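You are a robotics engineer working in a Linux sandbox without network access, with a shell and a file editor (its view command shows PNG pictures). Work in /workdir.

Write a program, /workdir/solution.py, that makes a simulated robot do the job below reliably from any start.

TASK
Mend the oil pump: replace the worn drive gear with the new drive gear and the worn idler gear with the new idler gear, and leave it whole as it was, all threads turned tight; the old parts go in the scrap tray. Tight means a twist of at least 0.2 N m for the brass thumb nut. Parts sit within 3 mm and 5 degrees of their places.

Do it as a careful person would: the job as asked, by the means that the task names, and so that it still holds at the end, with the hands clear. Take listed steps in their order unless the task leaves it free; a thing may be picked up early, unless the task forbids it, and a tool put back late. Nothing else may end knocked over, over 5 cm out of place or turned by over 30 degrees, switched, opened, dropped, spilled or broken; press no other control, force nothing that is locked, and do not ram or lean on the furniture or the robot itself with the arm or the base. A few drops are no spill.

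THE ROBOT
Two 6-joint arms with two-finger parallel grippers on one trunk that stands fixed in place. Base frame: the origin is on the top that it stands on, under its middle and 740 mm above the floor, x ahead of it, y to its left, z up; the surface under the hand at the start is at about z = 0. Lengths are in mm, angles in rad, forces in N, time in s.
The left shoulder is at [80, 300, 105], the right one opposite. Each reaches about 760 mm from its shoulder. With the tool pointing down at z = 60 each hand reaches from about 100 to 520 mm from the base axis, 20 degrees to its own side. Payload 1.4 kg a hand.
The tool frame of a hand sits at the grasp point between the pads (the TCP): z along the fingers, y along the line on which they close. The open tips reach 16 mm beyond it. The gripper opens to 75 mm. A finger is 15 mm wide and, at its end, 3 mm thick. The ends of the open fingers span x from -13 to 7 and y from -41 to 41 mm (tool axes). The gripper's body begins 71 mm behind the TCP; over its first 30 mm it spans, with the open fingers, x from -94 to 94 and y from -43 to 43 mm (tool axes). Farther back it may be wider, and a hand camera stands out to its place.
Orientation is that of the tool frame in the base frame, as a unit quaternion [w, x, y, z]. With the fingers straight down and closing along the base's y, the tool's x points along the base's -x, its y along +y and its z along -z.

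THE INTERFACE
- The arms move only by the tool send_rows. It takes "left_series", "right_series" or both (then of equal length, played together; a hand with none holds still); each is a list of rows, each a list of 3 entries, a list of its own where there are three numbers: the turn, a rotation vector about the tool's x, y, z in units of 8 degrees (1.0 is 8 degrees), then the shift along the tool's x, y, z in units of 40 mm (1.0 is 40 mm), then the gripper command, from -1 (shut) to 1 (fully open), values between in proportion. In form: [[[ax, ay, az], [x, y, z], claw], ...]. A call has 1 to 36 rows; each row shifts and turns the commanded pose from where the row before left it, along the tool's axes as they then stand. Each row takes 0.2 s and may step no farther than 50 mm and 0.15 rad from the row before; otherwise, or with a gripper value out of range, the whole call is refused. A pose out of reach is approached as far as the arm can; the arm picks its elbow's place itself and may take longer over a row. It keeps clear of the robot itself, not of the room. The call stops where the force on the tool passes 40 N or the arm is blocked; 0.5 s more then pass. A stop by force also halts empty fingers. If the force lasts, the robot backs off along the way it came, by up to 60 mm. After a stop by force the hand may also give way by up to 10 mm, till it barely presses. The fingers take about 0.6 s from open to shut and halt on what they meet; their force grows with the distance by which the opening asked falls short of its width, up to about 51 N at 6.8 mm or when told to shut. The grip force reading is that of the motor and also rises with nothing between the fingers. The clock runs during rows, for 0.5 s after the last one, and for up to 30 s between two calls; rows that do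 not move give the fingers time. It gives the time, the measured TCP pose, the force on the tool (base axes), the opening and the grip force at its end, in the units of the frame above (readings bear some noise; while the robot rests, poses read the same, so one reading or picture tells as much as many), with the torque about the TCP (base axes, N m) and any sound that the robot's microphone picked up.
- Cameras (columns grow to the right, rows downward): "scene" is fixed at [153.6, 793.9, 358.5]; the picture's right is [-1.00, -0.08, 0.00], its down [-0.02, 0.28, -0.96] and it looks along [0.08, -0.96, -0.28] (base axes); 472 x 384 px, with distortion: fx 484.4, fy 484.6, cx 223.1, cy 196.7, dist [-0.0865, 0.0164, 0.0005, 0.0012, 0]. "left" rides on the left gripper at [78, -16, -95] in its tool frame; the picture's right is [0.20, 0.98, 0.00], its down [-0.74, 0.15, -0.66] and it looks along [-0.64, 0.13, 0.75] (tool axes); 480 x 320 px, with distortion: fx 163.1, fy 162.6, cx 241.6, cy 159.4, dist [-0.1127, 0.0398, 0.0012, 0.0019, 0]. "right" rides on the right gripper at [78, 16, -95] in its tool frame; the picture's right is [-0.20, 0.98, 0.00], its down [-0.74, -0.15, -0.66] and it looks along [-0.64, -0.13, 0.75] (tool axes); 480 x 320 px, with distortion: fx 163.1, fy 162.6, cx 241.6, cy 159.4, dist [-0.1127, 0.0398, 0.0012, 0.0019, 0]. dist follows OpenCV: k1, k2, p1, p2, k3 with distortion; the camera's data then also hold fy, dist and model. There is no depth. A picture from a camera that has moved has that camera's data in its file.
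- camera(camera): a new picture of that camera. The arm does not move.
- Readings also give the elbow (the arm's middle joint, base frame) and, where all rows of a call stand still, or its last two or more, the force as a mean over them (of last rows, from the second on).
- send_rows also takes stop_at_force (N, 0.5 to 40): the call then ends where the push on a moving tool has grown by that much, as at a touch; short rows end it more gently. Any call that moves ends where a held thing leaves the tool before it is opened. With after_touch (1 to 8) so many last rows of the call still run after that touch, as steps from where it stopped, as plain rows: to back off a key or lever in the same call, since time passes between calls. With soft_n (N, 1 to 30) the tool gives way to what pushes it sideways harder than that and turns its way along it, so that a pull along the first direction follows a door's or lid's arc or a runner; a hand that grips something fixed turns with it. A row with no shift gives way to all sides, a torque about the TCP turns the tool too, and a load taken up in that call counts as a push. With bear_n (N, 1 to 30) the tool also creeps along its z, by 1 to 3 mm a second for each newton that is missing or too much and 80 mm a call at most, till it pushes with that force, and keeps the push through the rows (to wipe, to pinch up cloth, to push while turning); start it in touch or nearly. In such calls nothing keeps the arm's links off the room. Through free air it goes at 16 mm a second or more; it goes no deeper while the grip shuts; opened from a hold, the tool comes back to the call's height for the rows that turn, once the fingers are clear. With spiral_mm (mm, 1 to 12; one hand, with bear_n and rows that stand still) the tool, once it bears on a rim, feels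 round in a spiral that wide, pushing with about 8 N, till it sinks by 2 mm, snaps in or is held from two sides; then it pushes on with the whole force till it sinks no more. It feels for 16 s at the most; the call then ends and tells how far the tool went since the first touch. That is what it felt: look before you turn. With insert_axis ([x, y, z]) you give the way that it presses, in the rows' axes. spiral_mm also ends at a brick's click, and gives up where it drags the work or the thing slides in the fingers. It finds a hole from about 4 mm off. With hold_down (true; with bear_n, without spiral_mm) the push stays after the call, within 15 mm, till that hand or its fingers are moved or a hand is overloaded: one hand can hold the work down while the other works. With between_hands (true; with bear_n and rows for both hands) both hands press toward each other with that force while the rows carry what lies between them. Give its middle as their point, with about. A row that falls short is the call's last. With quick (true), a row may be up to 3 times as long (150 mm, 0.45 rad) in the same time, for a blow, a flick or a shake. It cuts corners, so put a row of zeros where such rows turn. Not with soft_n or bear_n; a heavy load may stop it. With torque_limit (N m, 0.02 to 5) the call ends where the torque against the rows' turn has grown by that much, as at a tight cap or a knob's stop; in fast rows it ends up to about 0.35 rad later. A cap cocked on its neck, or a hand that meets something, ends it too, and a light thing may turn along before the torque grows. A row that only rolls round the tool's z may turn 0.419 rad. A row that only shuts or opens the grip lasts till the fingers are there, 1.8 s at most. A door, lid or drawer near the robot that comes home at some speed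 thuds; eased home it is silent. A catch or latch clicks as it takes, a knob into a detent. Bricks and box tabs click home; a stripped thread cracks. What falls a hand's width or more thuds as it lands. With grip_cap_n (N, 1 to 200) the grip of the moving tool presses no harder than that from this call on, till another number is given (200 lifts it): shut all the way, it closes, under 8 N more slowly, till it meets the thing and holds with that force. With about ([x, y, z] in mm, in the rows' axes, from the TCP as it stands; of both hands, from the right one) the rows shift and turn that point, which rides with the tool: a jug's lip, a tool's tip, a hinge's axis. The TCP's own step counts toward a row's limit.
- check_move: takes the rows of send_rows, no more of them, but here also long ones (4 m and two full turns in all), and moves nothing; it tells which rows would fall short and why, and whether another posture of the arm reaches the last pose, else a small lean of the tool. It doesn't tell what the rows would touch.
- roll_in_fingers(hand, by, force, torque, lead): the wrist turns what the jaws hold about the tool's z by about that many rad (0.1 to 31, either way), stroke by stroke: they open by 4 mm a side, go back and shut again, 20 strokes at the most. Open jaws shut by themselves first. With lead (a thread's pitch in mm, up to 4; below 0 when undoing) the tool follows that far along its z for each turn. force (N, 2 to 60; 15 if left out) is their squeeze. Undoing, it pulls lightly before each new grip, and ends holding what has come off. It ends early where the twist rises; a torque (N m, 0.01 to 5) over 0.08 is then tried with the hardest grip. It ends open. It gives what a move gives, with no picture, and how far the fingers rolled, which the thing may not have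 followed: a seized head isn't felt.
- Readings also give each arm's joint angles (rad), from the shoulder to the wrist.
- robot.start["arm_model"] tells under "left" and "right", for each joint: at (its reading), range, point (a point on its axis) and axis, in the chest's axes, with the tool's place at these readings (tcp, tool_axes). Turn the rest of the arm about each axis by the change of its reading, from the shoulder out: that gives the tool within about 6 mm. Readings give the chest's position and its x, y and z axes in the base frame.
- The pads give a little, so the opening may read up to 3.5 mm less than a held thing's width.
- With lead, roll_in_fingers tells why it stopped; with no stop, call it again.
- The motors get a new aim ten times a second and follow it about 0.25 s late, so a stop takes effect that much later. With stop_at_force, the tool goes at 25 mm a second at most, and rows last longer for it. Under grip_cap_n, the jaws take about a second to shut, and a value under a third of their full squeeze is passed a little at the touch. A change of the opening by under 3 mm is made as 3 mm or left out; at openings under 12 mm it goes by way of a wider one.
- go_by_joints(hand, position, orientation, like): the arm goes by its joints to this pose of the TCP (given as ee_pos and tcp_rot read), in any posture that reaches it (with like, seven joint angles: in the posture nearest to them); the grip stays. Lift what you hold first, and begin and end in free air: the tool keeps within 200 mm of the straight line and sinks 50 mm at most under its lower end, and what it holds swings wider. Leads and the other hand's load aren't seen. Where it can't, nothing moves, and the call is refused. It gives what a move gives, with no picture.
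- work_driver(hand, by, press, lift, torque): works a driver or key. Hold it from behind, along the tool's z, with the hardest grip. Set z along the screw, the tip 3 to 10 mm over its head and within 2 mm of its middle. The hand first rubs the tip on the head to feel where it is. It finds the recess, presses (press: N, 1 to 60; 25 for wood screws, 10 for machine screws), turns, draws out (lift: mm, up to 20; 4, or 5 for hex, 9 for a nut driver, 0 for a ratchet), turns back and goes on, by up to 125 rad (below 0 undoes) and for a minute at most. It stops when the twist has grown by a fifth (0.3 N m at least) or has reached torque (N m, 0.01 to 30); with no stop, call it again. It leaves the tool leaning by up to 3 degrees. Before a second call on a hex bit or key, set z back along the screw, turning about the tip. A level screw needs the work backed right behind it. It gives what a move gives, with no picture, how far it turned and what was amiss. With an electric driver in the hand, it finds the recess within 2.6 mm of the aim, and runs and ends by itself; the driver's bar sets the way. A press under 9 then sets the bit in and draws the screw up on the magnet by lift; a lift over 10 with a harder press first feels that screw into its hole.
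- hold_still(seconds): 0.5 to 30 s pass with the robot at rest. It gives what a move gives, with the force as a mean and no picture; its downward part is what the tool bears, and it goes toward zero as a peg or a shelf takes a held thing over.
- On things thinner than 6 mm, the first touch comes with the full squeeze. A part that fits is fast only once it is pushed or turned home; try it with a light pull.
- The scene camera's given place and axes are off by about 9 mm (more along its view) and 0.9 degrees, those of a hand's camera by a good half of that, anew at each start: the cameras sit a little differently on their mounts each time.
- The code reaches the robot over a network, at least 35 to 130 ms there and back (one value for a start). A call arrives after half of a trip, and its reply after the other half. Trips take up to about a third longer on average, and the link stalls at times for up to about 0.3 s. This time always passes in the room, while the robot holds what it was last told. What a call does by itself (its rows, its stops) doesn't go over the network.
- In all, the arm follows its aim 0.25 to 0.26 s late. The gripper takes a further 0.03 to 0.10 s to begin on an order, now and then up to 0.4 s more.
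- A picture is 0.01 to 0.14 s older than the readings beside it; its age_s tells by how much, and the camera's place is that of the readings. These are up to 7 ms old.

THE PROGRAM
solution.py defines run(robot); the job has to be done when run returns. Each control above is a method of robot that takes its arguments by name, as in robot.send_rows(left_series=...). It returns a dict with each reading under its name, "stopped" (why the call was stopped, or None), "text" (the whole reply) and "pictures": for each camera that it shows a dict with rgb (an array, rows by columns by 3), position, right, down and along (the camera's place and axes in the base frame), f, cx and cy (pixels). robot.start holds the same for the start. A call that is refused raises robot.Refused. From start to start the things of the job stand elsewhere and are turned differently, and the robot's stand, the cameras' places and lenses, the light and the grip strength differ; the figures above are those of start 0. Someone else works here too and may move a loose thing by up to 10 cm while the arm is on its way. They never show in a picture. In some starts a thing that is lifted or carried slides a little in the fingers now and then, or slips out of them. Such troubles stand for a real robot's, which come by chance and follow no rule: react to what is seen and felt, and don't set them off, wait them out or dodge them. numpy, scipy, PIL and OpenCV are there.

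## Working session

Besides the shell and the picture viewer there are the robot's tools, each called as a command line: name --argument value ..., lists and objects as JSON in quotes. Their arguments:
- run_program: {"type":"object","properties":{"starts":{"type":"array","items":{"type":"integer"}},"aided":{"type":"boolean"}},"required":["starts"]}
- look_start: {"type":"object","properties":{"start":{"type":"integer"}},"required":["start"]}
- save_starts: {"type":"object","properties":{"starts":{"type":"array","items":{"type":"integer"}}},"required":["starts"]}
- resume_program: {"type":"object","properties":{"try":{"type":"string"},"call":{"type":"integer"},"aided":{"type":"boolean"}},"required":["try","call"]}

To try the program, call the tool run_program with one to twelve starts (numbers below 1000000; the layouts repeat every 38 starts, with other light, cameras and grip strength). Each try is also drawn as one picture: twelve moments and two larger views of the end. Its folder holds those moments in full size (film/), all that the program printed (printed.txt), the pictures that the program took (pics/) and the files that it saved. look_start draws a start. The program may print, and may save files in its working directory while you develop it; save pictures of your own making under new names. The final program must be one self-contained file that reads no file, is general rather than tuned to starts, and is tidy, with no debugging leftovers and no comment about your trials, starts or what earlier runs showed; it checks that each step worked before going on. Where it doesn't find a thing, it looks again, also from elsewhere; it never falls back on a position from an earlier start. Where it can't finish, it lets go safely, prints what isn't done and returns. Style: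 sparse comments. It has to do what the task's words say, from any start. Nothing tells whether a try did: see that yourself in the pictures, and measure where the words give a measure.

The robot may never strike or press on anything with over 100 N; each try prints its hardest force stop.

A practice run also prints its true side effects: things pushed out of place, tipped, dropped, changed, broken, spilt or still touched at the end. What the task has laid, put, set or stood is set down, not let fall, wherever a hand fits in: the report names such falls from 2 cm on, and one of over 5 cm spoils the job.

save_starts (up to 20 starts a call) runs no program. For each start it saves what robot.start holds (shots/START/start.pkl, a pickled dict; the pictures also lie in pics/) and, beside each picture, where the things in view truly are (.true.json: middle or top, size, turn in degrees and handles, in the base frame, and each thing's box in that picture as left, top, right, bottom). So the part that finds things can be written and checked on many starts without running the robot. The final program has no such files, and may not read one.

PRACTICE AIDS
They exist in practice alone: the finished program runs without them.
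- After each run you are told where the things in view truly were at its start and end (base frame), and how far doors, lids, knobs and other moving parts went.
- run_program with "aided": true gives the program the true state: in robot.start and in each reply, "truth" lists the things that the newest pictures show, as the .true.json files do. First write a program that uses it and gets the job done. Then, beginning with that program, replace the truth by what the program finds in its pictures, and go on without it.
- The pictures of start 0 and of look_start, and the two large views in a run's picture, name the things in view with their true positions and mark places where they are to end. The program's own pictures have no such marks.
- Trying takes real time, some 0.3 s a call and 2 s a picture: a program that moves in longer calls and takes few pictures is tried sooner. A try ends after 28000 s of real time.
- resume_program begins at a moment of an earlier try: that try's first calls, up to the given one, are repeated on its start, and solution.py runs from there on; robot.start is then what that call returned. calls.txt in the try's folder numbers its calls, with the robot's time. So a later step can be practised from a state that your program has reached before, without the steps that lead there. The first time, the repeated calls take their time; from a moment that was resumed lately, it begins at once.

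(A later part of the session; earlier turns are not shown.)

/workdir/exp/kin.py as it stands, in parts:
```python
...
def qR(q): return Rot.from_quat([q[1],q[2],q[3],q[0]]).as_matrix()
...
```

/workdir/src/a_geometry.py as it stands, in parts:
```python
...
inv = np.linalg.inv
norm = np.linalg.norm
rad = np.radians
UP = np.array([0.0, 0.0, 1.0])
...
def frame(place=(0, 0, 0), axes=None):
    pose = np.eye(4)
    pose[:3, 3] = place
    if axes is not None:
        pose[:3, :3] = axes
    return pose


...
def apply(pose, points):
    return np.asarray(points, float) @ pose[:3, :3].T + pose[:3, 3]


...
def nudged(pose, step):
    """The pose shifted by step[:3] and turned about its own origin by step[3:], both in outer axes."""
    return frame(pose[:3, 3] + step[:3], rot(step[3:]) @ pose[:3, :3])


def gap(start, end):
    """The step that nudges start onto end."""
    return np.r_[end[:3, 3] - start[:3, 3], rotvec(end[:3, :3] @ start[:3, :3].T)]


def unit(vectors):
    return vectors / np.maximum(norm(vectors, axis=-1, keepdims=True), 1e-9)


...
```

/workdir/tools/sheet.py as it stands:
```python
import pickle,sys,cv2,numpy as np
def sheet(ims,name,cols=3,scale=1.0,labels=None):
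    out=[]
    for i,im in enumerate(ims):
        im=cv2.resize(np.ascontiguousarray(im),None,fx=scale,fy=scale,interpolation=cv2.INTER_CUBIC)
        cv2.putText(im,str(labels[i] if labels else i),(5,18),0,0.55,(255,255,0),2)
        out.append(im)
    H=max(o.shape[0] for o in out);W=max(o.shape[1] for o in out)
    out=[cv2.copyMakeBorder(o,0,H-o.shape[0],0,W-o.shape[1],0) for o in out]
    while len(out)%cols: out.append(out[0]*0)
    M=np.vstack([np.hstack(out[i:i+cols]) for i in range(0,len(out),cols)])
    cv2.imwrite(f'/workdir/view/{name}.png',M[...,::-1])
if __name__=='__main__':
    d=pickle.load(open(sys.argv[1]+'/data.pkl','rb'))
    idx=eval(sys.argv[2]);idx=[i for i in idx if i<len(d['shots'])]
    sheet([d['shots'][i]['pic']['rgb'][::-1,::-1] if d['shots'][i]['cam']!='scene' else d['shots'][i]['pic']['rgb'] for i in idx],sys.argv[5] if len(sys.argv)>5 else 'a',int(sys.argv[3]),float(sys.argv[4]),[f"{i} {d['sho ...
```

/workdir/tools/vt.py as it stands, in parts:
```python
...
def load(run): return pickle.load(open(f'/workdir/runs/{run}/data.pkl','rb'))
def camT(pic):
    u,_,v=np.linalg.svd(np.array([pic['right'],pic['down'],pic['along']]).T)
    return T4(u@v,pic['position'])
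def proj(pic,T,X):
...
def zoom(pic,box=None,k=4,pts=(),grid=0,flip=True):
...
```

View /workdir/view/a.png

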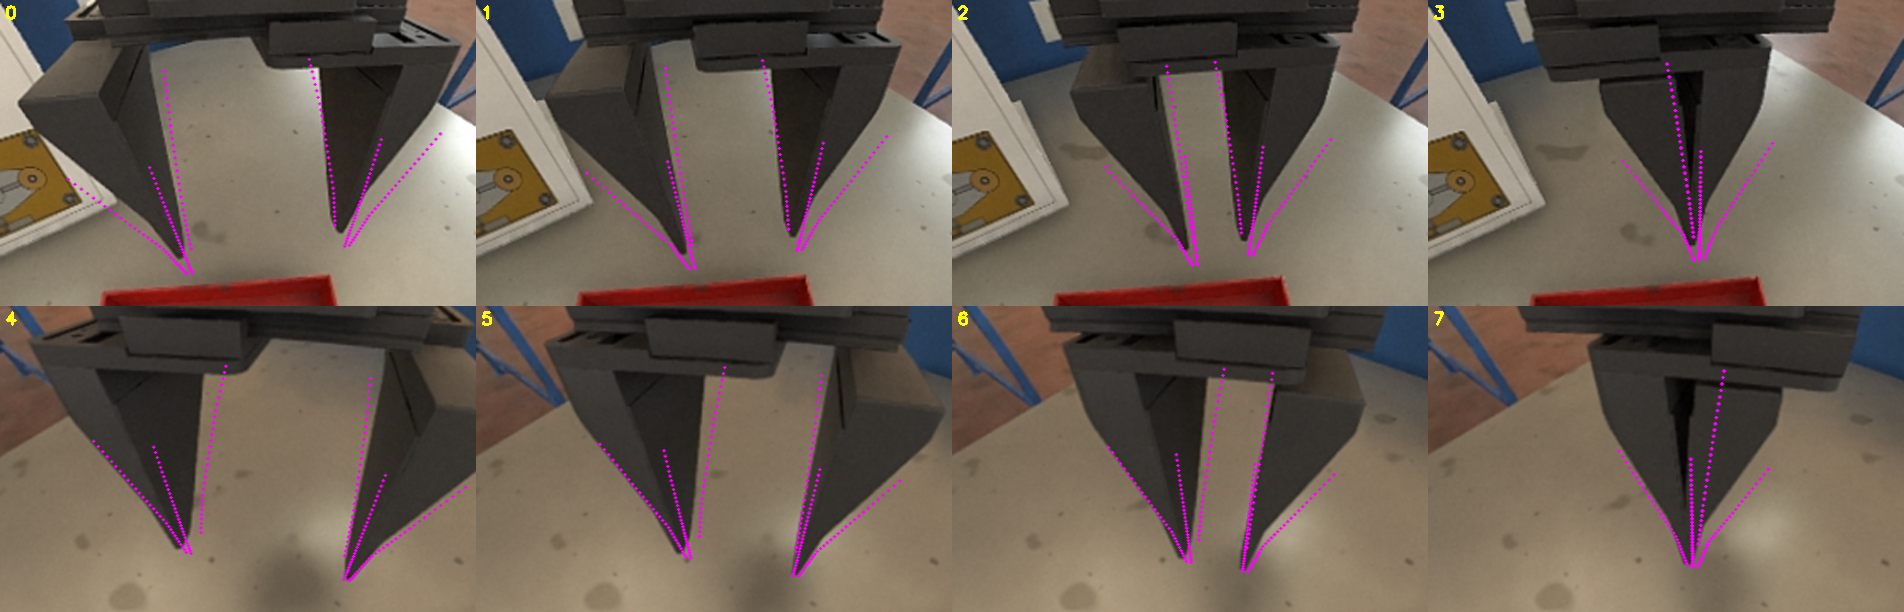

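```bash
cd /workdir; cat > src/b_vision.py <<'E'

# ---------------------------------------------------------------- pictures and edge fitting

ANY, YELLOW_IN, YELLOW_OUT, DARK_IN, RED_IN = range(5)


class Picture:
    """A picture as three maps (light, yellow, red) with its lens and the camera's pose."""

    def __init__(self, raw, pose=None):
        self.rgb = np.asarray(raw["rgb"])
        r, g, b = np.moveaxis(self.rgb.astype(np.float32), 2, 0)
        total = r + g + b + 30
        self.maps = np.dstack([2 * np.sqrt(total / 300), 2 * (r + g - 2 * b) / total, 3 * (r - g) / total])
        self.focal = np.array([raw["f"], raw.get("fy", raw["f"])], float)
        self.centre = np.array([raw["cx"], raw["cy"]], float)
        self.dist = np.array(raw.get("dist", [0] * 5), float)
        self.size = np.array(self.rgb.shape[1::-1])
        if pose is None:
            u, _, v = np.linalg.svd(np.array([raw["right"], raw["down"], raw["along"]]).T)
            pose = frame(raw["position"], u @ v)
        self.pose = pose
        self.hand = []

    @property
    def eye(self):
        return self.pose[:3, 3]

    def project(self, points):
        """Pixels of points; those behind the camera or far to its side land outside the picture."""
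        local = (np.asarray(points, float) - self.eye) @ self.pose[:3, :3]
        depth = np.maximum(local[..., 2], 1e-3)
        x, y = local[..., 0] / depth, local[..., 1] / depth
        k1, k2, p1, p2 = self.dist[:4]
        r = np.minimum(x * x + y * y, 4.0)
        s = 1 + k1 * r + k2 * r * r
        bent = np.stack([x * s + 2 * p1 * x * y + p2 * r + 2 * p2 * np.minimum(x * x, 4),
                         y * s + 2 * p2 * x * y + p1 * r + 2 * p1 * np.minimum(y * y, 4)], -1)
        pixels = bent * self.focal + self.centre
        return np.where((local[..., 2:] > 5) & (np.abs(x) + np.abs(y) < 5)[..., None], pixels, -999.0)

    def rays(self, pixels):
        lens = np.array([[self.focal[0], 0, self.centre[0]], [0, self.focal[1], self.centre[1]], [0, 0, 1]])
        flat = cv2.undistortPointsIter(np.asarray(pixels, float).reshape(-1, 1, 2), lens, self.dist, None, None,
                                       (3, 30, 1e-7)).reshape(-1, 2)
        return np.c_[flat, np.ones(len(flat))] @ self.pose[:3, :3].T

    def on_level(self, pixels, z):
        rays = self.rays(pixels)
        return self.eye + rays * ((z - self.eye[2]) / np.minimum(rays[:, 2], -1e-3))[:, None]

    def shows(self, pixels, border=3):
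        return ((pixels > border) & (pixels < self.size - 1 - border)).all(-1)

    def read(self, pixels, image=None):
        image = self.maps if image is None else image
        flat = np.asarray(pixels, np.float32).reshape(-1, 2)
        rows = -(-len(flat) // 1024)
        padded = np.zeros((rows * 1024, 2), np.float32)
        padded[:len(flat)] = flat
        values = cv2.remap(image, padded.reshape(rows, 1024, 2), None, cv2.INTER_LINEAR,
                           borderMode=cv2.BORDER_REPLICATE)
        return values.reshape(rows * 1024, -1)[:len(flat)].reshape(np.shape(pixels)[:-1] + image.shape[2:])


class Edges:
    """Points on edges, each with the edge's direction (inside to its left) and its kind."""

    def __init__(self, points, along, outward, kind):
        self.points, self.along, self.outward = (np.asarray(a, float) for a in (points, along, outward))
        self.kind = np.broadcast_to(kind, len(self.points))

    @staticmethod
    def join(parts):
        return Edges(*(np.concatenate([getattr(p, key) for p in parts])
                       for key in ("points", "along", "outward", "kind")))

    @staticmethod
    def line(corners, outward, kind, spacing=2.0):
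        corners = np.asarray(corners, float)
        length = np.r_[0, np.cumsum(norm(np.diff(corners, axis=0), axis=1))]
        count = max(1, round(length[-1] / spacing))
        at = (np.arange(count) + 0.5) * length[-1] / count

        def sample(s):
            return np.stack([np.interp(s, length, c) for c in corners.T], -1)

        along = unit(sample(at + 0.3) - sample(at - 0.3))
        out = np.cross(along, UP) if outward is None else np.broadcast_to(outward, along.shape)
        return Edges(sample(at), along, out, kind)

    def __len__(self):
        return len(self.points)

    def __getitem__(self, which):
        return Edges(self.points[which], self.along[which], self.outward[which], self.kind[which])

    def moved(self, pose):
        axes = pose[:3, :3].T
        return Edges(apply(pose, self.points), self.along @ axes, self.outward @ axes, self.kind)

    def in_picture(self, picture):
        """Pixels and outward normals."""
        pixels = picture.project(self.points)
        along = unit(picture.project(self.points + 0.1 * self.along) - pixels)
        normals = along[:, ::-1] * [1, -1]
        side = ((picture.project(self.points + 0.1 * self.outward) - pixels) * normals).sum(1)
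        return pixels, normals * np.where(side < 0, -1, 1)[:, None]


def contrast(change, kind):
    """How much a change of the maps from inside to outside looks like an edge of that kind."""
    light, yellow, red = np.moveaxis(change, -1, 0)
    plain = np.sqrt(light ** 2 + 0.5 * yellow ** 2 + 0.5 * red ** 2)
    return np.select([kind == YELLOW_IN, kind == YELLOW_OUT, kind == DARK_IN, kind == RED_IN],
                     [-yellow, yellow, light, -red], plain).clip(0)


def seek(picture, pixels, normals, kind, reach):
    """Offset along each normal to the best edge within reach, and that edge's contrast."""
    steps = np.arange(-reach - 1.5, reach + 1.51, 0.5)
    line = pixels[:, None] + steps[:, None] * normals[:, None]
    across = 0.7 * normals[:, None, ::-1] * [1, -1]
    profile = (picture.read(line - across) + picture.read(line + across)) / 2
    strength = contrast(profile[:, 4:] - profile[:, :-4], kind[:, None])
    before, here, after = strength[:, :-2], strength[:, 1:-1], strength[:, 2:]
    steps = steps[3:-3]
    peaks = np.where((here >= before) & (here > after), here, 0)
    best = (np.sqrt(peaks) * np.exp(-0.5 * (steps / reach) ** 2)).argmax(1)
    rows = np.arange(len(best))
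    before, here, after = before[rows, best], here[rows, best], after[rows, best]
    fine = 0.25 * (after - before) / np.maximum(2 * here - before - after, 1e-6)
    return steps[best] + fine.clip(-0.3, 0.3), peaks[rows, best]


class Fit:
    """A fitted pose, the information on it (as of nudged) and the share of its edges that were found."""

    def __init__(self, pose, information, support, count):
        self.pose, self.information, self.support, self.count = pose, information, support, count


def fit_edges(pose, views, spread, reaches=(4, 3, 2, 1.5, 1.5)):
    """Fits a pose to edges. views: (picture, function of the pose that gives the visible edges in its frame).

    spread is the covariance of the first guess.
    """
    guess, prior = pose, inv(spread)
    information, found, count, shown = np.zeros((6, 6)), 0.0, 0, None
    for turn, reach in enumerate(reaches):
        if turn % 2 == 0:
            shown = [edges(pose) for _, edges in views]
        slopes, offsets, weights = [np.zeros((0, 6))], [np.zeros(0)], [np.zeros(0)]
        for (picture, _), local in zip(views, shown):
            if not len(local):
                continue
            edges = local.moved(pose)
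            pixels, normals = edges.in_picture(picture)
            offset, strength = seek(picture, pixels, normals, edges.kind, reach)
            pull = np.stack([((picture.project(edges.points + 0.1 * e) - pixels) * normals).sum(1) / 0.1
                             for e in np.eye(3)], -1)
            slopes.append(np.c_[pull, np.cross(edges.points - pose[:3, 3], pull)])
            offsets.append(offset)
            weights.append((strength / 0.2 - 0.15).clip(0, 1) * picture.shows(pixels))
        slope, offset, weight = np.concatenate(slopes), np.concatenate(offsets), np.concatenate(weights)
        step, back = np.zeros(6), gap(pose, guess)
        for scale in (reach, 0.5 * reach, 0.35 * reach, 0.35 * reach):
            trust = weight / (1 + ((offset - slope @ step) / scale) ** 2) ** 2
            information = (slope.T * trust) @ slope / (0.8 * reach) ** 2
            step = np.linalg.solve(information + prior, (slope.T * trust) @ offset / (0.8 * reach) ** 2 + prior @ back)
        pose = nudged(pose, step)
        count = len(offset)
        found = (np.minimum(3 * weight, 1) * (np.abs(offset - slope @ step) < 0.8)).sum()
    return Fit(pose, information, found / max(count, 1), count)


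def spread_of(shift, turn):
    """A covariance from standard deviations in mm and degrees."""
    return np.diag(np.r_[np.broadcast_to(shift, 3), rad(np.broadcast_to(turn, 3))] ** 2 + 1e-12)

E
cat > /tmp/fing.py <<'E'
import sys;sys.path.insert(0,'tools')
import vt,pickle
from vt import sheet,load,zoom,qR
exec(open('src/a_geometry.py').read());exec(open('src/b_vision.py').read())
np.set_printoptions(precision=2,suppress=True,linewidth=170)
M=pickle.load(open('/tmp/mount.pkl','rb'))
Z=np.array([16,8,0,-6,-15,-30,-42.])
par=np.r_[[2.5,4.5,6,7.5,11,16.5,21.], [0,0,0,0.3,.7,1.3,2.], [-7,-12,-18,-24,-33,-50,-65], 16.]
def finger_edges(par,w,eye):
    t,yb,xb=par[:7],par[7:14],par[14:21];out=[]
    z=Z.copy();z[0]=par[21]
    for sg in(-1,1):
        o=[0,sg,0]
        for i in range(6):
            sl=slice(i,i+2);n=max(2,int(abs(Z[i]-Z[i+1])/1.5));f=((np.arange(n)+.5)/n)[:,None]
            def seg(c,o):
                return Edges(c[0]+f*(c[1]-c[0]),np.tile(unit(c[1]-c[0]),(n,1)),np.tile(o,(n,1)),DARK_IN)
            out.append(seg(np.c_[7+0*z,sg*(w/2+t),z][sl],[0,sg,0]))
            if w/2-sg*eye[1]>12: out.append(seg(np.c_[xb,sg*(w/2+yb),z][sl],[0,-sg,0]))
        for y in(.35,.65):
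            out.append(Edges([[7,sg*(w/2+y*t[0]),par[21]]],[[0,1,0]],[[0,0,1]],DARK_IN))
    return Edges.join(out)
groups=[]
for s in range(38):
    st=pickle.load(open(f'shots/{s}/start.pkl','rb'))
    for h in M: groups.append(dict(h=h,tag=f'{s}{h}',v=[(Picture(st['pictures'][h],M[h]),st[h+'_width'],st['pictures'][h])]))
d=load('006_start10')['shots']
for h,ii in(('right',(0,1,2)),('left',(5,6,7))): groups.append(dict(h=h,tag='multi',v=[(Picture(d[i]['pic'],M[h]),d[i]['r'][h+'_width'],d[i]['pic']) for i in ii]))
def coarse(pic,w):
    e=finger_edges(par,w,pic.eye);px,n=e.in_picture(pic)
    g=np.arange(-18,18.1,1.5);S=np.array(list(itertools.product(g,g,g)))
    p=pic.project(e.points[None,::3]+S[:,None]);n=n[::3]
    L=np.ascontiguousarray(pic.maps[...,0])
    sc=(pic.read(p+2*n,L)-pic.read(p-2*n,L)).clip(-.2,.4).mean(1)
    return S[sc.argmax()]
for g in groups:
    g['T']=frame(coarse(*g['v'][0][:2]))
    g['G']=g['T'].copy()
SP=spread_of(6,0.6)
def fitall(reaches):
    for g in groups:
        views=[(p,(lambda T,p=p,w=w:finger_edges(par,w,apply(inv(T),p.eye)))) for p,w,_ in g['v']]
        f=fit_edges(frame(g['T'][:3,3]),views,SP,reaches);g['T']=f.pose;g['f']=f
from scipy.optimize import least_squares
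for it in range(6):
    fitall((4,3,2,2) if it<2 else (2,2,1.5,1.5))
    H=np.zeros((22,22));b=np.zeros(22);rs=[]
    for g in groups:
        A=[];B=[];r=[];W=[]
        for p,w,_ in g['v']:
            eye=apply(inv(g['T']),p.eye)
            e=finger_edges(par,w,eye).moved(g['T']);px,n=e.in_picture(p)
            off,st=seek(p,px,n,e.kind,3 if it<2 else 1.5)
            A.append(np.stack([((p.project(apply(g['T'],finger_edges(par+.01*k,w,eye).points))-px)*n).sum(1)/.01 for k in np.eye(22)],-1))
            B.append(np.stack([((p.project(apply(nudged(g['T'],1e-4*k),finger_edges(par,w,eye).points))-px)*n).sum(1)/1e-4 for k in np.eye(6)],-1))
            r.append(off);W.append((st/.2-.15).clip(0,1)/(1+(off/.7)**2)*(10 if g['tag']=='multi' else 1))
        A,B,r,W=map(np.concatenate,(A,B,r,W));rs.append(r[W>.2])
        Pi=inv(SP)*3;back=gap(g['T'],np.eye(4))
        BB=inv((B.T*W)@B+Pi);AB=(A.T*W)@B
        H+=(A.T*W)@A-AB@BB@AB.T;b+=(A.T*W)@r-AB@BB@((B.T*W)@r+Pi@back)
    reg=np.r_[np.full(7,.1),np.full(7,.1),np.full(7,.05),1e4];reg[7]=1e4;reg[14]=1
    par=par+np.linalg.solve(H+np.diag(reg),b)
    print(it,np.concatenate(rs).std(),par)
X=np.array([gap(np.eye(4),g['T'])*[1,1,1,57.3,57.3,57.3] for g in groups])
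for h in M:
    k=[g['h']==h for g in groups];print(h,X[k].mean(0),X[k].std(0))
print(X[-2:],[round(g['f'].support,2) for g in groups])
ims=[]
for g in [groups[i] for i in(0,1,26,27,40,41)]+groups[-2:]:
    for p,w,raw in g['v']:
        ims.append(zoom(raw,(130,100,370,260),2,[(p.project(apply(g['T'],finger_edges(par,w,apply(inv(g['T']),p.eye)).points[::2])),(255,0,255))]))
sheet(ims,'a',4)
E
time python3 /tmp/fing.py
```

```text
0 0.52997086502217 [  2.55   4.13   5.64   6.15   9.51  15.82  20.72   0.     0.18   0.31   0.7    1.28   2.26   4.2   -4.73 -12.18 -18.71 -24.11 -32.33 -45.79 -67.06  16.  ]
1 0.22630464982769646 [  2.68   4.16   5.66   6.42   9.19  15.6   20.56   0.     0.15   0.27   0.69   1.27   2.22   3.3   -3.65 -11.64 -18.76 -24.22 -32.6  -46.18 -59.07  16.  ]
2 0.16509932753803175 [  2.69   4.17   5.64   6.46   9.13  15.55  20.5    0.     0.16   0.26   0.68   1.27   2.21   3.09  -3.29 -11.49 -18.6  -24.01 -32.46 -46.1  -57.86  16.  ]
3 0.16322535932070897 [  2.68   4.18   5.64   6.48   9.12  15.54  20.5    0.     0.17   0.26   0.69   1.27   2.21   3.08  -3.19 -11.5  -18.56 -24.   -32.43 -46.09 -57.79  16.  ]
4 0.1638614795843637 [  2.68   4.18   5.64   6.48   9.12  15.54  20.5    0.01   0.17   0.26   0.69   1.27   2.21   3.08  -3.17 -11.48 -18.54 -24.   -32.42 -46.09 -57.73  16.  ]
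5 0.16374997115704268 [  2.68   4.18   5.64   6.48   9.12  15.54  20.5    0.01   0.17   0.26   0.69   1.27   2.21   3.07  -3.17 -11.49 -18.54 -24.   -32.41 -46.09 -57.71  16.  ]
left [-1.65 -1.   -2.13  0.14 -0.06  0.09] [5.29 3.57 5.42 0.24 0.17 0.14]
right [-0.52  0.34 -1.25  0.04  0.01  0.09] [4.95 3.24 4.47 0.2  0.19 0.17]
[[-5.39  2.43 -4.76 -0.12 -0.07  0.55]
 [ 4.53  1.21 -8.52 -0.07 -0.08  0.4 ]] [np.float64(0.98), np.float64(0.97), np.float64(0.98), np.float64(0.96), np.float64(0.97), np.float64(0.97), np.float64(0.96), np.float64(0.93), np.float64(0.98), np.float64(0.96), np.float64(0.96), np.float64(0.95), np.float64(0.98), np.float64(0.94), np.float64(1.0), np.float64(0.94), np.float64(0.96), np.float64(0.97), np.float64(0.99), np.float64(0.97), np.float64(0.99), np.float64(0.97), np.float64(0.98), np.float64(0.96), np.float64(0.97), np.float64(0.95), np.float64(0.99), np.float64(0.98), np.float64(0.97), np.float64(0.98), np.float64(0.97), np.float64(0.93), np.float64(0.99), np.float64(0.93), np.float64(0.98), np.float64(0.93), np.float64(0.96), np.float64(0.98), np.float64(0.99), np.float64(0.94), np.float64(0.97), np.float64(0.97), np.float64(0.98), np.float64(0.97), np.float64(0.97), np.float64(0.97), np.float64(0.98), np.float64(0.97), np.float64(0.97), np.float64(0.97), np.float64(0.99), np.float64(0.96), np.float64(0.98), np.float64(0.95), np.float64(0.99), np.float64(0.97), np.float64(0.95), np.float64(0.95), np.float64(0.97), np.float64(0.95), np.float64(0.96), np.float64(0.97), np.float64(0.98), np.float64(0.97), np.float64(0.98), np.float64(0.95), np.float64(0.97), np.float64(0.94), np.float64(0.99), np.float64(0.96), np.float64(0.98), np.float64(1.0), np.float64(0.97), np.float64(0.94), np.float64(0.97), np.float64(0.96), np.float64(0.99), np.float64(0.99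)]
real	0m23.889s
user	0m23.068s
sys	0m1.145s
```

View /workdir/view/a.png

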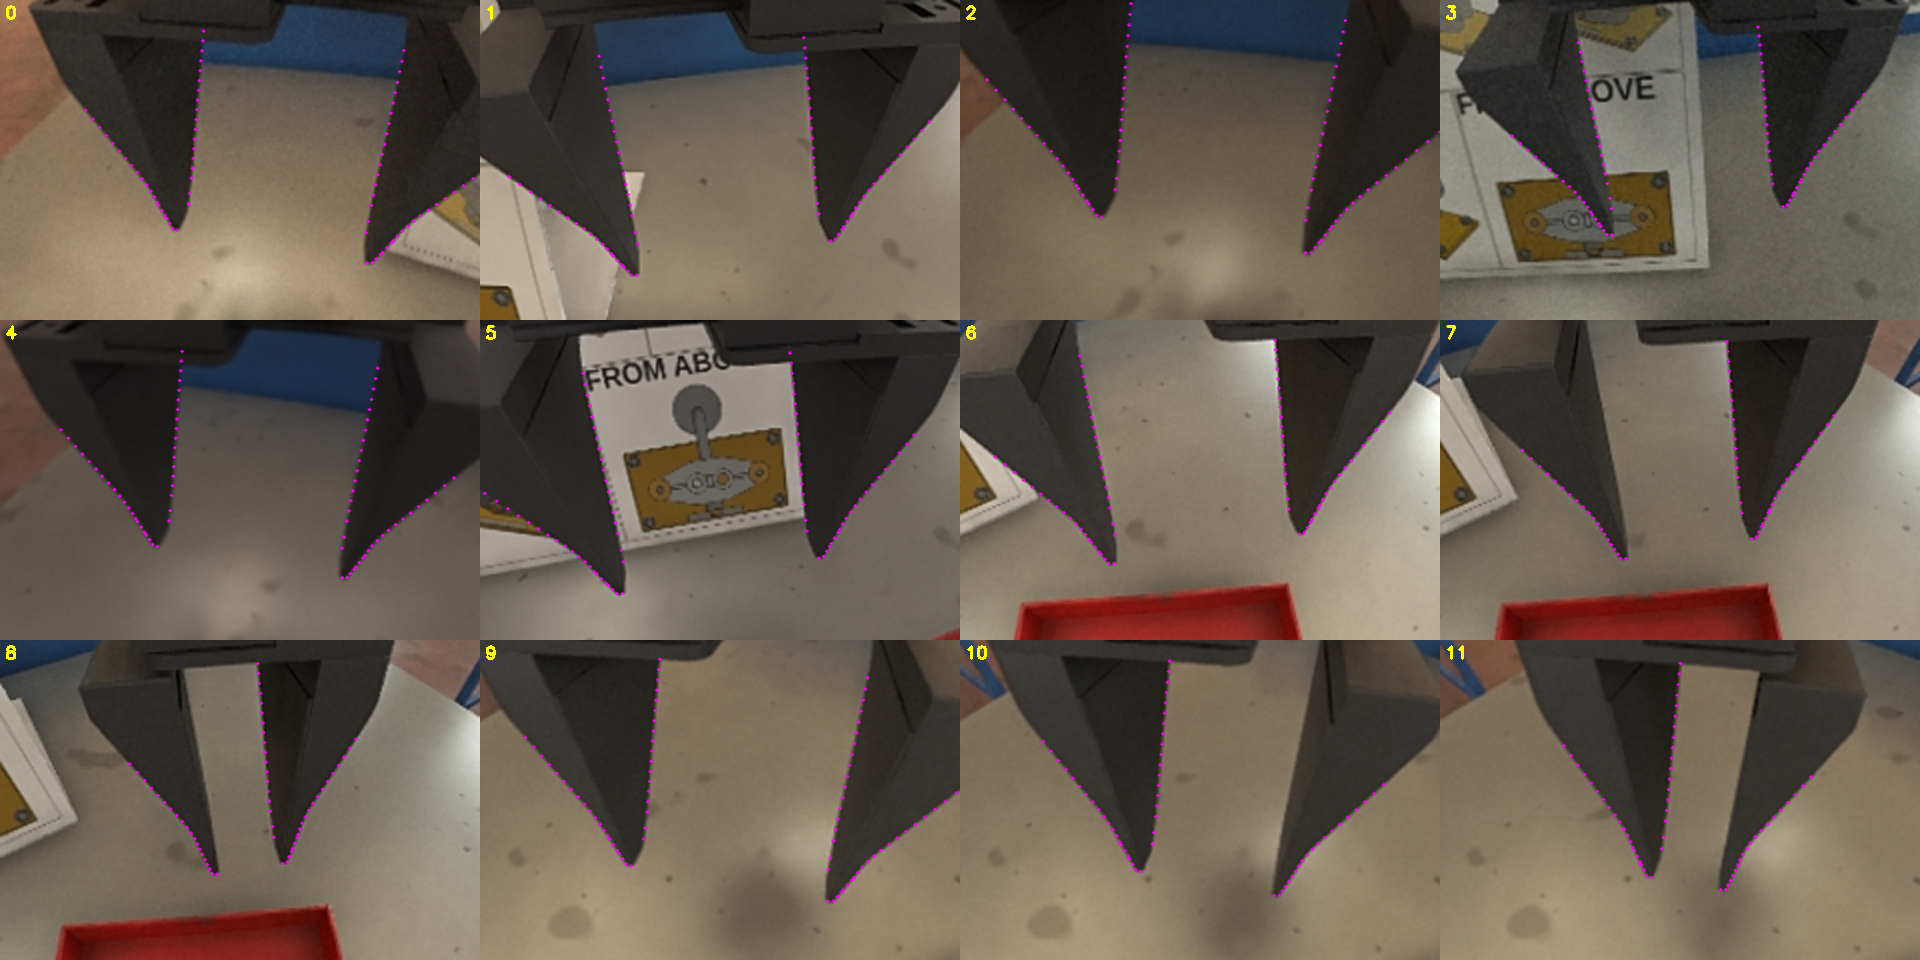

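```bash
cd /workdir; cat > src/c_shapes.py <<'E'

# ---------------------------------------------------------------- shapes

def disc(radius, x=0.0, y=0.0):
    a = np.linspace(0, 2 * np.pi, 48, endpoint=False)
    return np.c_[x + radius * np.cos(a), y + radius * np.sin(a)]


def box(x0, x1, y0, y1):
    return np.array([[x0, y0], [x1, y0], [x1, y1], [x0, y1]], float)


def hull(*outlines):
    return cv2.convexHull(np.vstack(outlines).astype(np.float32))[:, 0].astype(float)


def rim(outline, z, kind=ANY, spacing=2.0):
    closed = np.vstack([outline, outline[:1]])
    return Edges.line(np.c_[closed, np.full(len(closed), z)], None, kind, spacing)


class Shape:
    """Upright prisms (outline, foot, top, kind of its flanks or None), holes (outline, floor) and rims."""

    GRID = 0.25

    def __init__(self, prisms, rims, holes=()):
        self.prisms, self.rims = prisms, Edges.join(rims)
        corners = np.vstack([p[0] for p in prisms])
        self.low = np.r_[corners.min(0) - 2, min(p[1] for p in prisms)]
        self.high = np.r_[corners.max(0) + 2, max(p[2] for p in prisms)]
        cells = tuple(np.ceil((self.high - self.low)[1::-1] / self.GRID).astype(int) + 1)
        self.foot, self.top = np.full(cells, 1e3, np.float32), np.full(cells, -1e3, np.float32)
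        for outline, foot, top, _ in prisms:
            inside = self.raster(outline)
            self.foot[inside] = np.minimum(self.foot[inside], foot)
            self.top[inside] = np.maximum(self.top[inside], top)
        for outline, floor in holes:
            inside = self.raster(outline)
            self.top[inside] = np.minimum(self.top[inside], floor)
        kernel = cv2.getStructuringElement(cv2.MORPH_ELLIPSE, (5, 5))
        self.top, self.foot = cv2.erode(self.top, kernel) - 0.3, cv2.dilate(self.foot, kernel) - 0.01

    def raster(self, outline):
        mask = np.zeros(self.top.shape, np.uint8)
        cv2.fillPoly(mask, [np.round((outline - self.low[:2]) / self.GRID * 16).astype(np.int32)], 1, shift=4)
        return mask > 0

    def holds(self, points):
        i = ((points[..., 0] - self.low[0]) / self.GRID + 0.5).clip(0, self.top.shape[1] - 1).astype(int)
        j = ((points[..., 1] - self.low[1]) / self.GRID + 0.5).clip(0, self.top.shape[0] - 1).astype(int)
        return (points[..., 2] < self.top[j, i]) & (points[..., 2] > self.foot[j, i])

    def edges(self, eye):
        """Rims, and the upright lines where flanks turn away from the eye."""
        parts = [self.rims]
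        for outline, foot, top, kind in self.prisms:
            if kind is None:
                continue
            sides = np.roll(outline, -1, 0) - outline
            normals = unit(sides[:, ::-1] * [1, -1])
            facing = ((eye[:2] - outline) * normals).sum(1) > 0
            convex = (np.roll(normals, 1, 0) * sides).sum(1) < 0
            for i in np.flatnonzero((facing != np.roll(facing, 1)) & convex):
                ends = [[*outline[i], foot + 0.7], [*outline[i], top - 0.7]]
                parts.append(Edges.line(ends, [*(normals[i] + normals[i - 1]), 0], kind, 1.5))
        return Edges.join(parts)


def hidden(points, eye, shape, pose):
    """Which points a shape at that pose hides from the eye."""
    back = inv(pose)
    points, eye = apply(back, points), apply(back, eye)
    ray = eye - points
    ray[np.abs(ray) < 1e-6] = 1e-6
    a, b = (shape.low - points) / ray, (shape.high - points) / ray
    enter, leave = np.minimum(a, b).max(1).clip(0), np.maximum(a, b).min(1).clip(None, 1)
    result = np.zeros(len(points), bool)
    through = np.flatnonzero(leave > enter)
    if len(through):
        at = enter[through, None] + (leave - enter)[through, None] * np.linspace(0, 1, 70) ** 1.5
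        result[through] = shape.holds(points[through, None] + at[..., None] * ray[through, None]).any(1)
    return result


class Finger:
    """The finger on the +y side of the tool, its pad at y = 0."""

    Z = np.array([14.7, 6.7, -1.3, -7.3, -16.3, -31.3, -43.3, -62.0, -75.0])
    OUTER = np.array([2.68, 4.18, 5.64, 6.48, 9.12, 15.54, 20.5, 27.0, 27.0])
    INNER = np.array([0.0, 0.17, 0.26, 0.69, 1.27, 2.21, 3.07, 4.0, 4.0])
    BACK = np.array([-4.0, -12.3, -19.3, -24.8, -33.2, -46.9, -58.5, -100.0, -100.0])
    FRONT = 6.2
    low, high = np.array([-100.0, -0.5, -75.0]), np.array([8.0, 29.0, 16.0])

    @classmethod
    def holds(cls, points):
        x, y, z = np.moveaxis(points, -1, 0)
        outer, inner, back = (np.interp(-z, -cls.Z, side) for side in (cls.OUTER, cls.INNER, cls.BACK))
        return (x < cls.FRONT + 1.5) & (x > back - 1.5) & (y > inner - 0.5) & (y < outer + 1.5)

    @classmethod
    def poses(cls, width):
        return [frame([0, side * width / 2, 0], np.diag([1.0, side, 1.0])) for side in (1, -1)]

    @classmethod
    def outline(cls, width, eye):
        """The edges of both fingers against the bench, in the tool's frame."""
        z, parts = cls.Z[:7], []
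        for side, pose in zip((1, -1), cls.poses(width)):
            lines = [Edges.line(np.c_[cls.FRONT + 0 * z, cls.OUTER[:7], z], [0, 1, 0], DARK_IN, 1.5),
                     Edges.line([[cls.FRONT, 0.5, z[0]], [cls.FRONT, 2.2, z[0]]], UP, DARK_IN, 0.8)]
            if width / 2 - side * eye[1] > 12:
                lines.append(Edges.line(np.c_[cls.BACK[:7], cls.INNER[:7], z], [0, -1, 0], DARK_IN, 1.5))
            parts.append(Edges.join(lines).moved(pose))
        return Edges.join(parts)


def visible(picture, edges, others):
    """Which of these edges show, with others (shape, pose) and the picture's own hand about."""
    shown = picture.shows(picture.project(edges.points))
    for shape, pose in list(others) + picture.hand:
        index = np.flatnonzero(shown)
        shown[index] = ~hidden(edges.points[index], picture.eye, shape, pose)
    return shown


def view_of(picture, parts, others=()):
    """A view for fit_edges of parts (shape, pose in the fitted frame) among others (shape, pose)."""

    def edges(pose):
        placed = [(shape, pose @ inner) for shape, inner in parts]
        local = Edges.join([shape.edges(apply(inv(at), picture.eye)).moved(inner)
                            for (shape, at), (_, inner) in zip(placed, parts)])
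        return local[visible(picture, local.moved(pose), placed + list(others))]

    return picture, edges

E
cat > tools/dev.py <<'E'
import sys;sys.path.insert(0,'/workdir/tools')
import vt,pickle,glob,json
from vt import sheet,load,zoom,qR,ortho,circ
for f in sorted(glob.glob('/workdir/src/*.py')): exec(compile(open(f).read(),f,'exec'))
np.set_printoptions(precision=2,suppress=True,linewidth=190)
DEG=np.array([1,1,1,57.296,57.296,57.296])
E
cat > /tmp/pm.py <<'E'
exec(open('/workdir/tools/dev.py').read())
import kin
M=pickle.load(open('/tmp/mount.pkl','rb'))
def coarse(pic,w):
    e=Finger.outline(w,pic.eye);px,n=e.in_picture(pic)
    g=np.arange(-18,18.1,1.5);S=np.array(list(itertools.product(g,g,g)))
    p=pic.project(e.points[None,::3]+S[:,None]);n=n[::3]
    L=np.ascontiguousarray(pic.maps[...,0])
    sc=(pic.read(p+2*n,L)-pic.read(p-2*n,L)).clip(-.2,.4).mean(1)
    return S[sc.argmax()]
def calib(h,shots):
    v=[(Picture(s['pic'],M[h]),s['r'][h+'_width']) for s in shots]
    f=fit_edges(frame(coarse(*v[0])),[(p,(lambda T,p=p,w=w:Finger.outline(w,apply(inv(T),p.eye)))) for p,w in v],spread_of(6,.5))
    return inv(f.pose)@M[h]
def tcp(r,h): return frame(r[h+'_ee_pos'],qR(r[h+'_tcp_rot']))
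def model(m):
    body=hull(disc(m['R'],0,16),disc(m['R'],0,-16),disc(m['r'],0,62),disc(m['r'],0,-62))
    plate=box(-m['px'],m['px'],-m['py'],m['py'])
    bolts=[(sx*m['bx'],sy*m['by']) for sx in(-1,1) for sy in(-1,1)]
    jig=Shape([(plate,0,8,None),(body,8,69,None)]+[(disc(5.5,*b),8,13,None) for b in bolts]+[(box(-50,0,-10,10),35,60,None),(box(0,80,-5,5),20,45,None),(disc(24,75,0),10,16,None)],
      [rim(plate,m['pz'],YELLOW_IN),rim(plate,0,YELLOW_IN),rim(box(m['l0'],m['l1'],-m['ly'],m['ly']),m['pz'],YELLOW_OUT)]+[rim(disc(m['br'],*b),m['bz'],YELLOW_OUT,1.5) for b in bolts])
    cover=Shape([(body,0,10,None)]+[(disc(12,0,y),10,18,None) for y in(-16,16)]+[(disc(10,0,y),10,18,None) for y in(-62,62)]+[(disc(6,0,16),18,34,None)],
      [rim(body,m['cz']),rim(disc(m['pr'],0,-16),m['plz'],YELLOW_IN,1)])
    nut=Shape([(disc(m['nr']),m['nz'],16,YELLOW_IN)],[rim(disc(m['nr']),m['nt'],YELLOW_IN,1.5),rim(disc(m['hr']),m['nt'],YELLOW_OUT,1)])
    return [(jig,np.eye(4)),(cover,frame([0,0,69])),(nut,frame([0,62,87])),(nut,frame([0,-62,87]))]
m=dict(R=27,r=11,px=49,py=94,bx=39,by=84,pz=8,l0=-48,l1=-38.8,ly=35,br=7,bz=9,cz=10,pr=7,plz=18.5,nr=13.5,nz=4,nt=16,hr=4)
if __name__=='__main__':
  parts=model(m)
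  D=load('006_start10')['shots'];out=[];ims=[]
  for h,ii in(('right',(0,1,2)),('left',(5,6,7))):
    mount=calib(h,[D[i] for i in ii]);print(mount[:3,3])
    PUMP=frame([220,0,0])
    for s in D:
        if s['tag']!='pump' or s['cam']!=h: continue
        T=tcp(s['r'],h);p=Picture(s['pic'],T@mount);p.hand=[(Finger,T@f) for f in Finger.poses(s['r'][h+'_width'])]
        v=view_of(p,parts)
        f=fit_edges(PUMP,[v],spread_of(10,3),(12,10,8,6,4,3,2,1.5,1.5))
        Tt=PUMP@inv(f.pose)@T
        print(h,np.array(s['r'][h+'_joint angles'])[kin.J],gap(T,Tt)*DEG,round(f.support,2),f.count)
        out.append(dict(h=h,T=T,Tt=Tt,s=s,f=f,mount=mount))
        e=v[1](f.pose).moved(f.pose)
        ims.append(zoom(s['pic'],(100,0,400,200),1.6,[(p.project(e.points),(255,0,255))]))
  sheet(ims[::3],'a',4)
  pickle.dump([{k:v for k,v in o.items() if k!='f'} for o in out],open('/tmp/fits.pkl','wb'))
E
time python3 /tmp/pm.py
```

```text
[ 82.56  13.22 -92.06]
right [ 1.09 -0.06  1.81  0.99  1.59 -0.56] [-0.54  8.18  1.03  0.4  -2.84  1.52] 0.56 548
right [ 1.02  0.03  1.7   1.18  1.58 -0.76] [-1.35  9.14  0.66  0.53 -2.81  1.83] 0.63 696
right [ 1.14  0.11  1.62  1.18  1.58 -0.22] [-0.66  7.82 -1.28  0.68 -3.45  1.78] 0.7 710
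right [ 1.08  0.14  1.44  1.27  1.58 -0.29] [-1.75  8.86 -0.85  0.97 -2.88  1.78] 0.67 531
right [ 1.03  0.33  1.25  1.45  1.58 -0.01] [-1.49  8.15 -1.91  0.54 -3.36  2.01] 0.75 640
right [1.14 0.53 1.01 1.48 1.58 0.01] [-1.6   7.86 -1.88  0.75 -3.64  1.87] 0.77 472
right [0.95 0.15 1.47 1.3  1.56 0.59] [-1.9   6.32 -1.53 -0.17 -3.52  1.89] 0.68 754
right [0.96 0.05 1.63 1.22 1.56 0.48] [-0.04  5.67 -1.43  0.01 -3.42  1.43] 0.67 770
right [ 1.22  0.2   1.54  1.04  1.62 -0.03] [-1.92  7.22 -0.37  0.78 -3.46  1.46] 0.69 449
right [ 1.19  0.2   1.49  1.04  1.62 -0.05] [-3.43  8.12  0.14  0.54 -3.13  1.53] 0.76 370
right [ 0.99  0.2   1.49  1.12  1.57 -0.04] [-0.94  7.6  -0.79  0.36 -3.24  1.74] 0.71 398
right [1.02 0.2  1.45 1.2  1.57 0.93] [-1.04  6.3  -1.74 -0.13 -3.3   1.36] 0.65 745
right [ 1.18  0.26  1.38  1.11  1.62 -0.86] [-1.8   9.04 -0.25  0.41 -2.23  1.42] 0.74 381
right [1.08 0.27 1.36 1.11 1.6  0.22] [-2.9   7.08 -0.05 -0.04 -3.49  1.29] 0.72 324
right [1.03 0.29 1.33 1.44 1.59 0.59] [-2.01  7.4  -1.82  0.44 -3.33  2.17] 0.66 722
right [ 0.98  0.2   1.5   1.26  1.57 -0.17] [-0.81  8.46 -1.68  0.09 -2.98  1.91] 0.77 536
right [ 1.1   0.22  1.45  1.25  1.57 -0.57] [-0.72  7.99 -0.7   0.79 -2.56  1.55] 0.66 553
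right [1.12 0.26 1.34 1.23 1.58 0.34] [-1.2   6.54 -0.87  0.32 -3.13  1.52] 0.67 551
right [1.08 0.04 1.62 1.21 1.58 0.61] [-3.11  7.29 -1.14  0.17 -3.24  1.8 ] 0.62 772
right [0.89 0.19 1.53 1.25 1.56 0.2 ] [ 0.02  6.88 -1.52  0.22 -3.13  2.03] 0.72 665
right [1.08 0.23 1.46 1.1  1.57 0.63] [-1.42  6.26 -1.1  -0.02 -3.05  1.29] 0.61 659
right [ 1.15  0.29  1.29  1.23  1.59 -0.77] [-1.37  8.91 -0.45  0.7  -2.44  1.36] 0.74 374
[ 71.94 -17.84 -88.68]
left [0.91 0.02 1.65 1.3  1.54 0.64] [ 2.22  5.32 -3.63  1.06 -0.75  0.95] 0.67 768
left [1.02 0.18 1.51 1.15 1.55 1.18] [ 2.21  4.7  -5.2   1.76 -0.83  1.27] 0.68 738
left [ 1.01  0.41  1.21  1.45  1.55 -0.32] [ 2.61  3.75 -3.13  0.86 -0.16  1.26] 0.67 583
left [1.03 0.13 1.62 1.11 1.55 0.06] [ 1.84  4.9  -4.34  1.15 -0.75  0.87] 0.79 618
left [1.04 0.22 1.4  1.36 1.57 1.01] [ 2.91  4.29 -4.05  1.58 -1.09  1.16] 0.68 747
left [1.06 0.23 1.42 1.18 1.58 0.11] [ 2.03  5.85 -4.35  0.77 -0.64  1.04] 0.72 485
left [ 1.13 -0.02  1.67  1.09  1.59  0.18] [ 2.22  5.58 -5.14  0.92 -0.46  0.86] 0.65 708
left [ 1.14 -0.03  1.7   1.21  1.59 -0.51] [ 1.76  5.91 -3.42  0.85 -0.64  1.32] 0.56 759
left [0.94 0.19 1.41 1.42 1.58 0.23] [ 0.52  3.83 -2.7   0.91 -1.05  0.76] 0.73 803
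left [ 1.05  0.25  1.39  1.42  1.58 -0.55] [ 2.46  2.58 -3.34  2.1  -0.23  1.21] 0.67 687
left [ 1.05 -0.08  1.76  1.07  1.58 -0.62] [ 1.4   4.42 -5.26  1.15  0.26  0.98] 0.52 643
left [1.03 0.22 1.35 1.23 1.58 0.04] [ 0.11  4.31 -3.66  1.01 -0.69  1.  ] 0.71 456
left [0.95 0.22 1.43 1.21 1.56 0.44] [ 0.25  3.86 -4.27  1.43 -0.63  0.8 ] 0.69 491
left [1.1  0.47 1.14 1.35 1.56 0.22] [ 1.79  4.65 -3.41  1.07 -1.03  1.27] 0.71 514
left [ 1.12  0.1   1.52  1.2   1.59 -0.24] [ 1.47  5.17 -4.71  1.03 -0.58  1.21] 0.61 593
left [ 1.01  0.12  1.52  1.18  1.58 -0.13] [ 0.31  4.66 -3.6   1.03 -0.46  0.88] 0.64 523
left [0.92 0.13 1.54 1.29 1.57 0.69] [ 0.87  3.8  -2.93  1.36 -1.05  0.72] 0.67 734
left [ 1.09  0.4   1.25  1.4   1.58 -0.36] [ 3.25  3.44 -3.68  1.62 -0.15  1.17] 0.63 591
left [ 1.17  0.25  1.43  1.47  1.57 -0.68] [ 3.99  1.53 -4.16  1.85 -0.57  0.96] 0.67 751
left [1.03 0.44 1.09 1.48 1.57 0.37] [ 0.35  3.04 -3.07  1.32 -1.27  0.6 ] 0.69 631
left [0.97 0.24 1.54 1.03 1.56 0.76] [ 1.73  3.76 -6.26  1.79  0.8   0.85] 0.7 465
left [0.89 0.12 1.59 1.13 1.54 1.02] [ 0.72  3.18 -4.44  1.7  -1.03  0.95] 0.71 609
real	0m3.706s
user	0m3.566s
sys	0m0.245s
```

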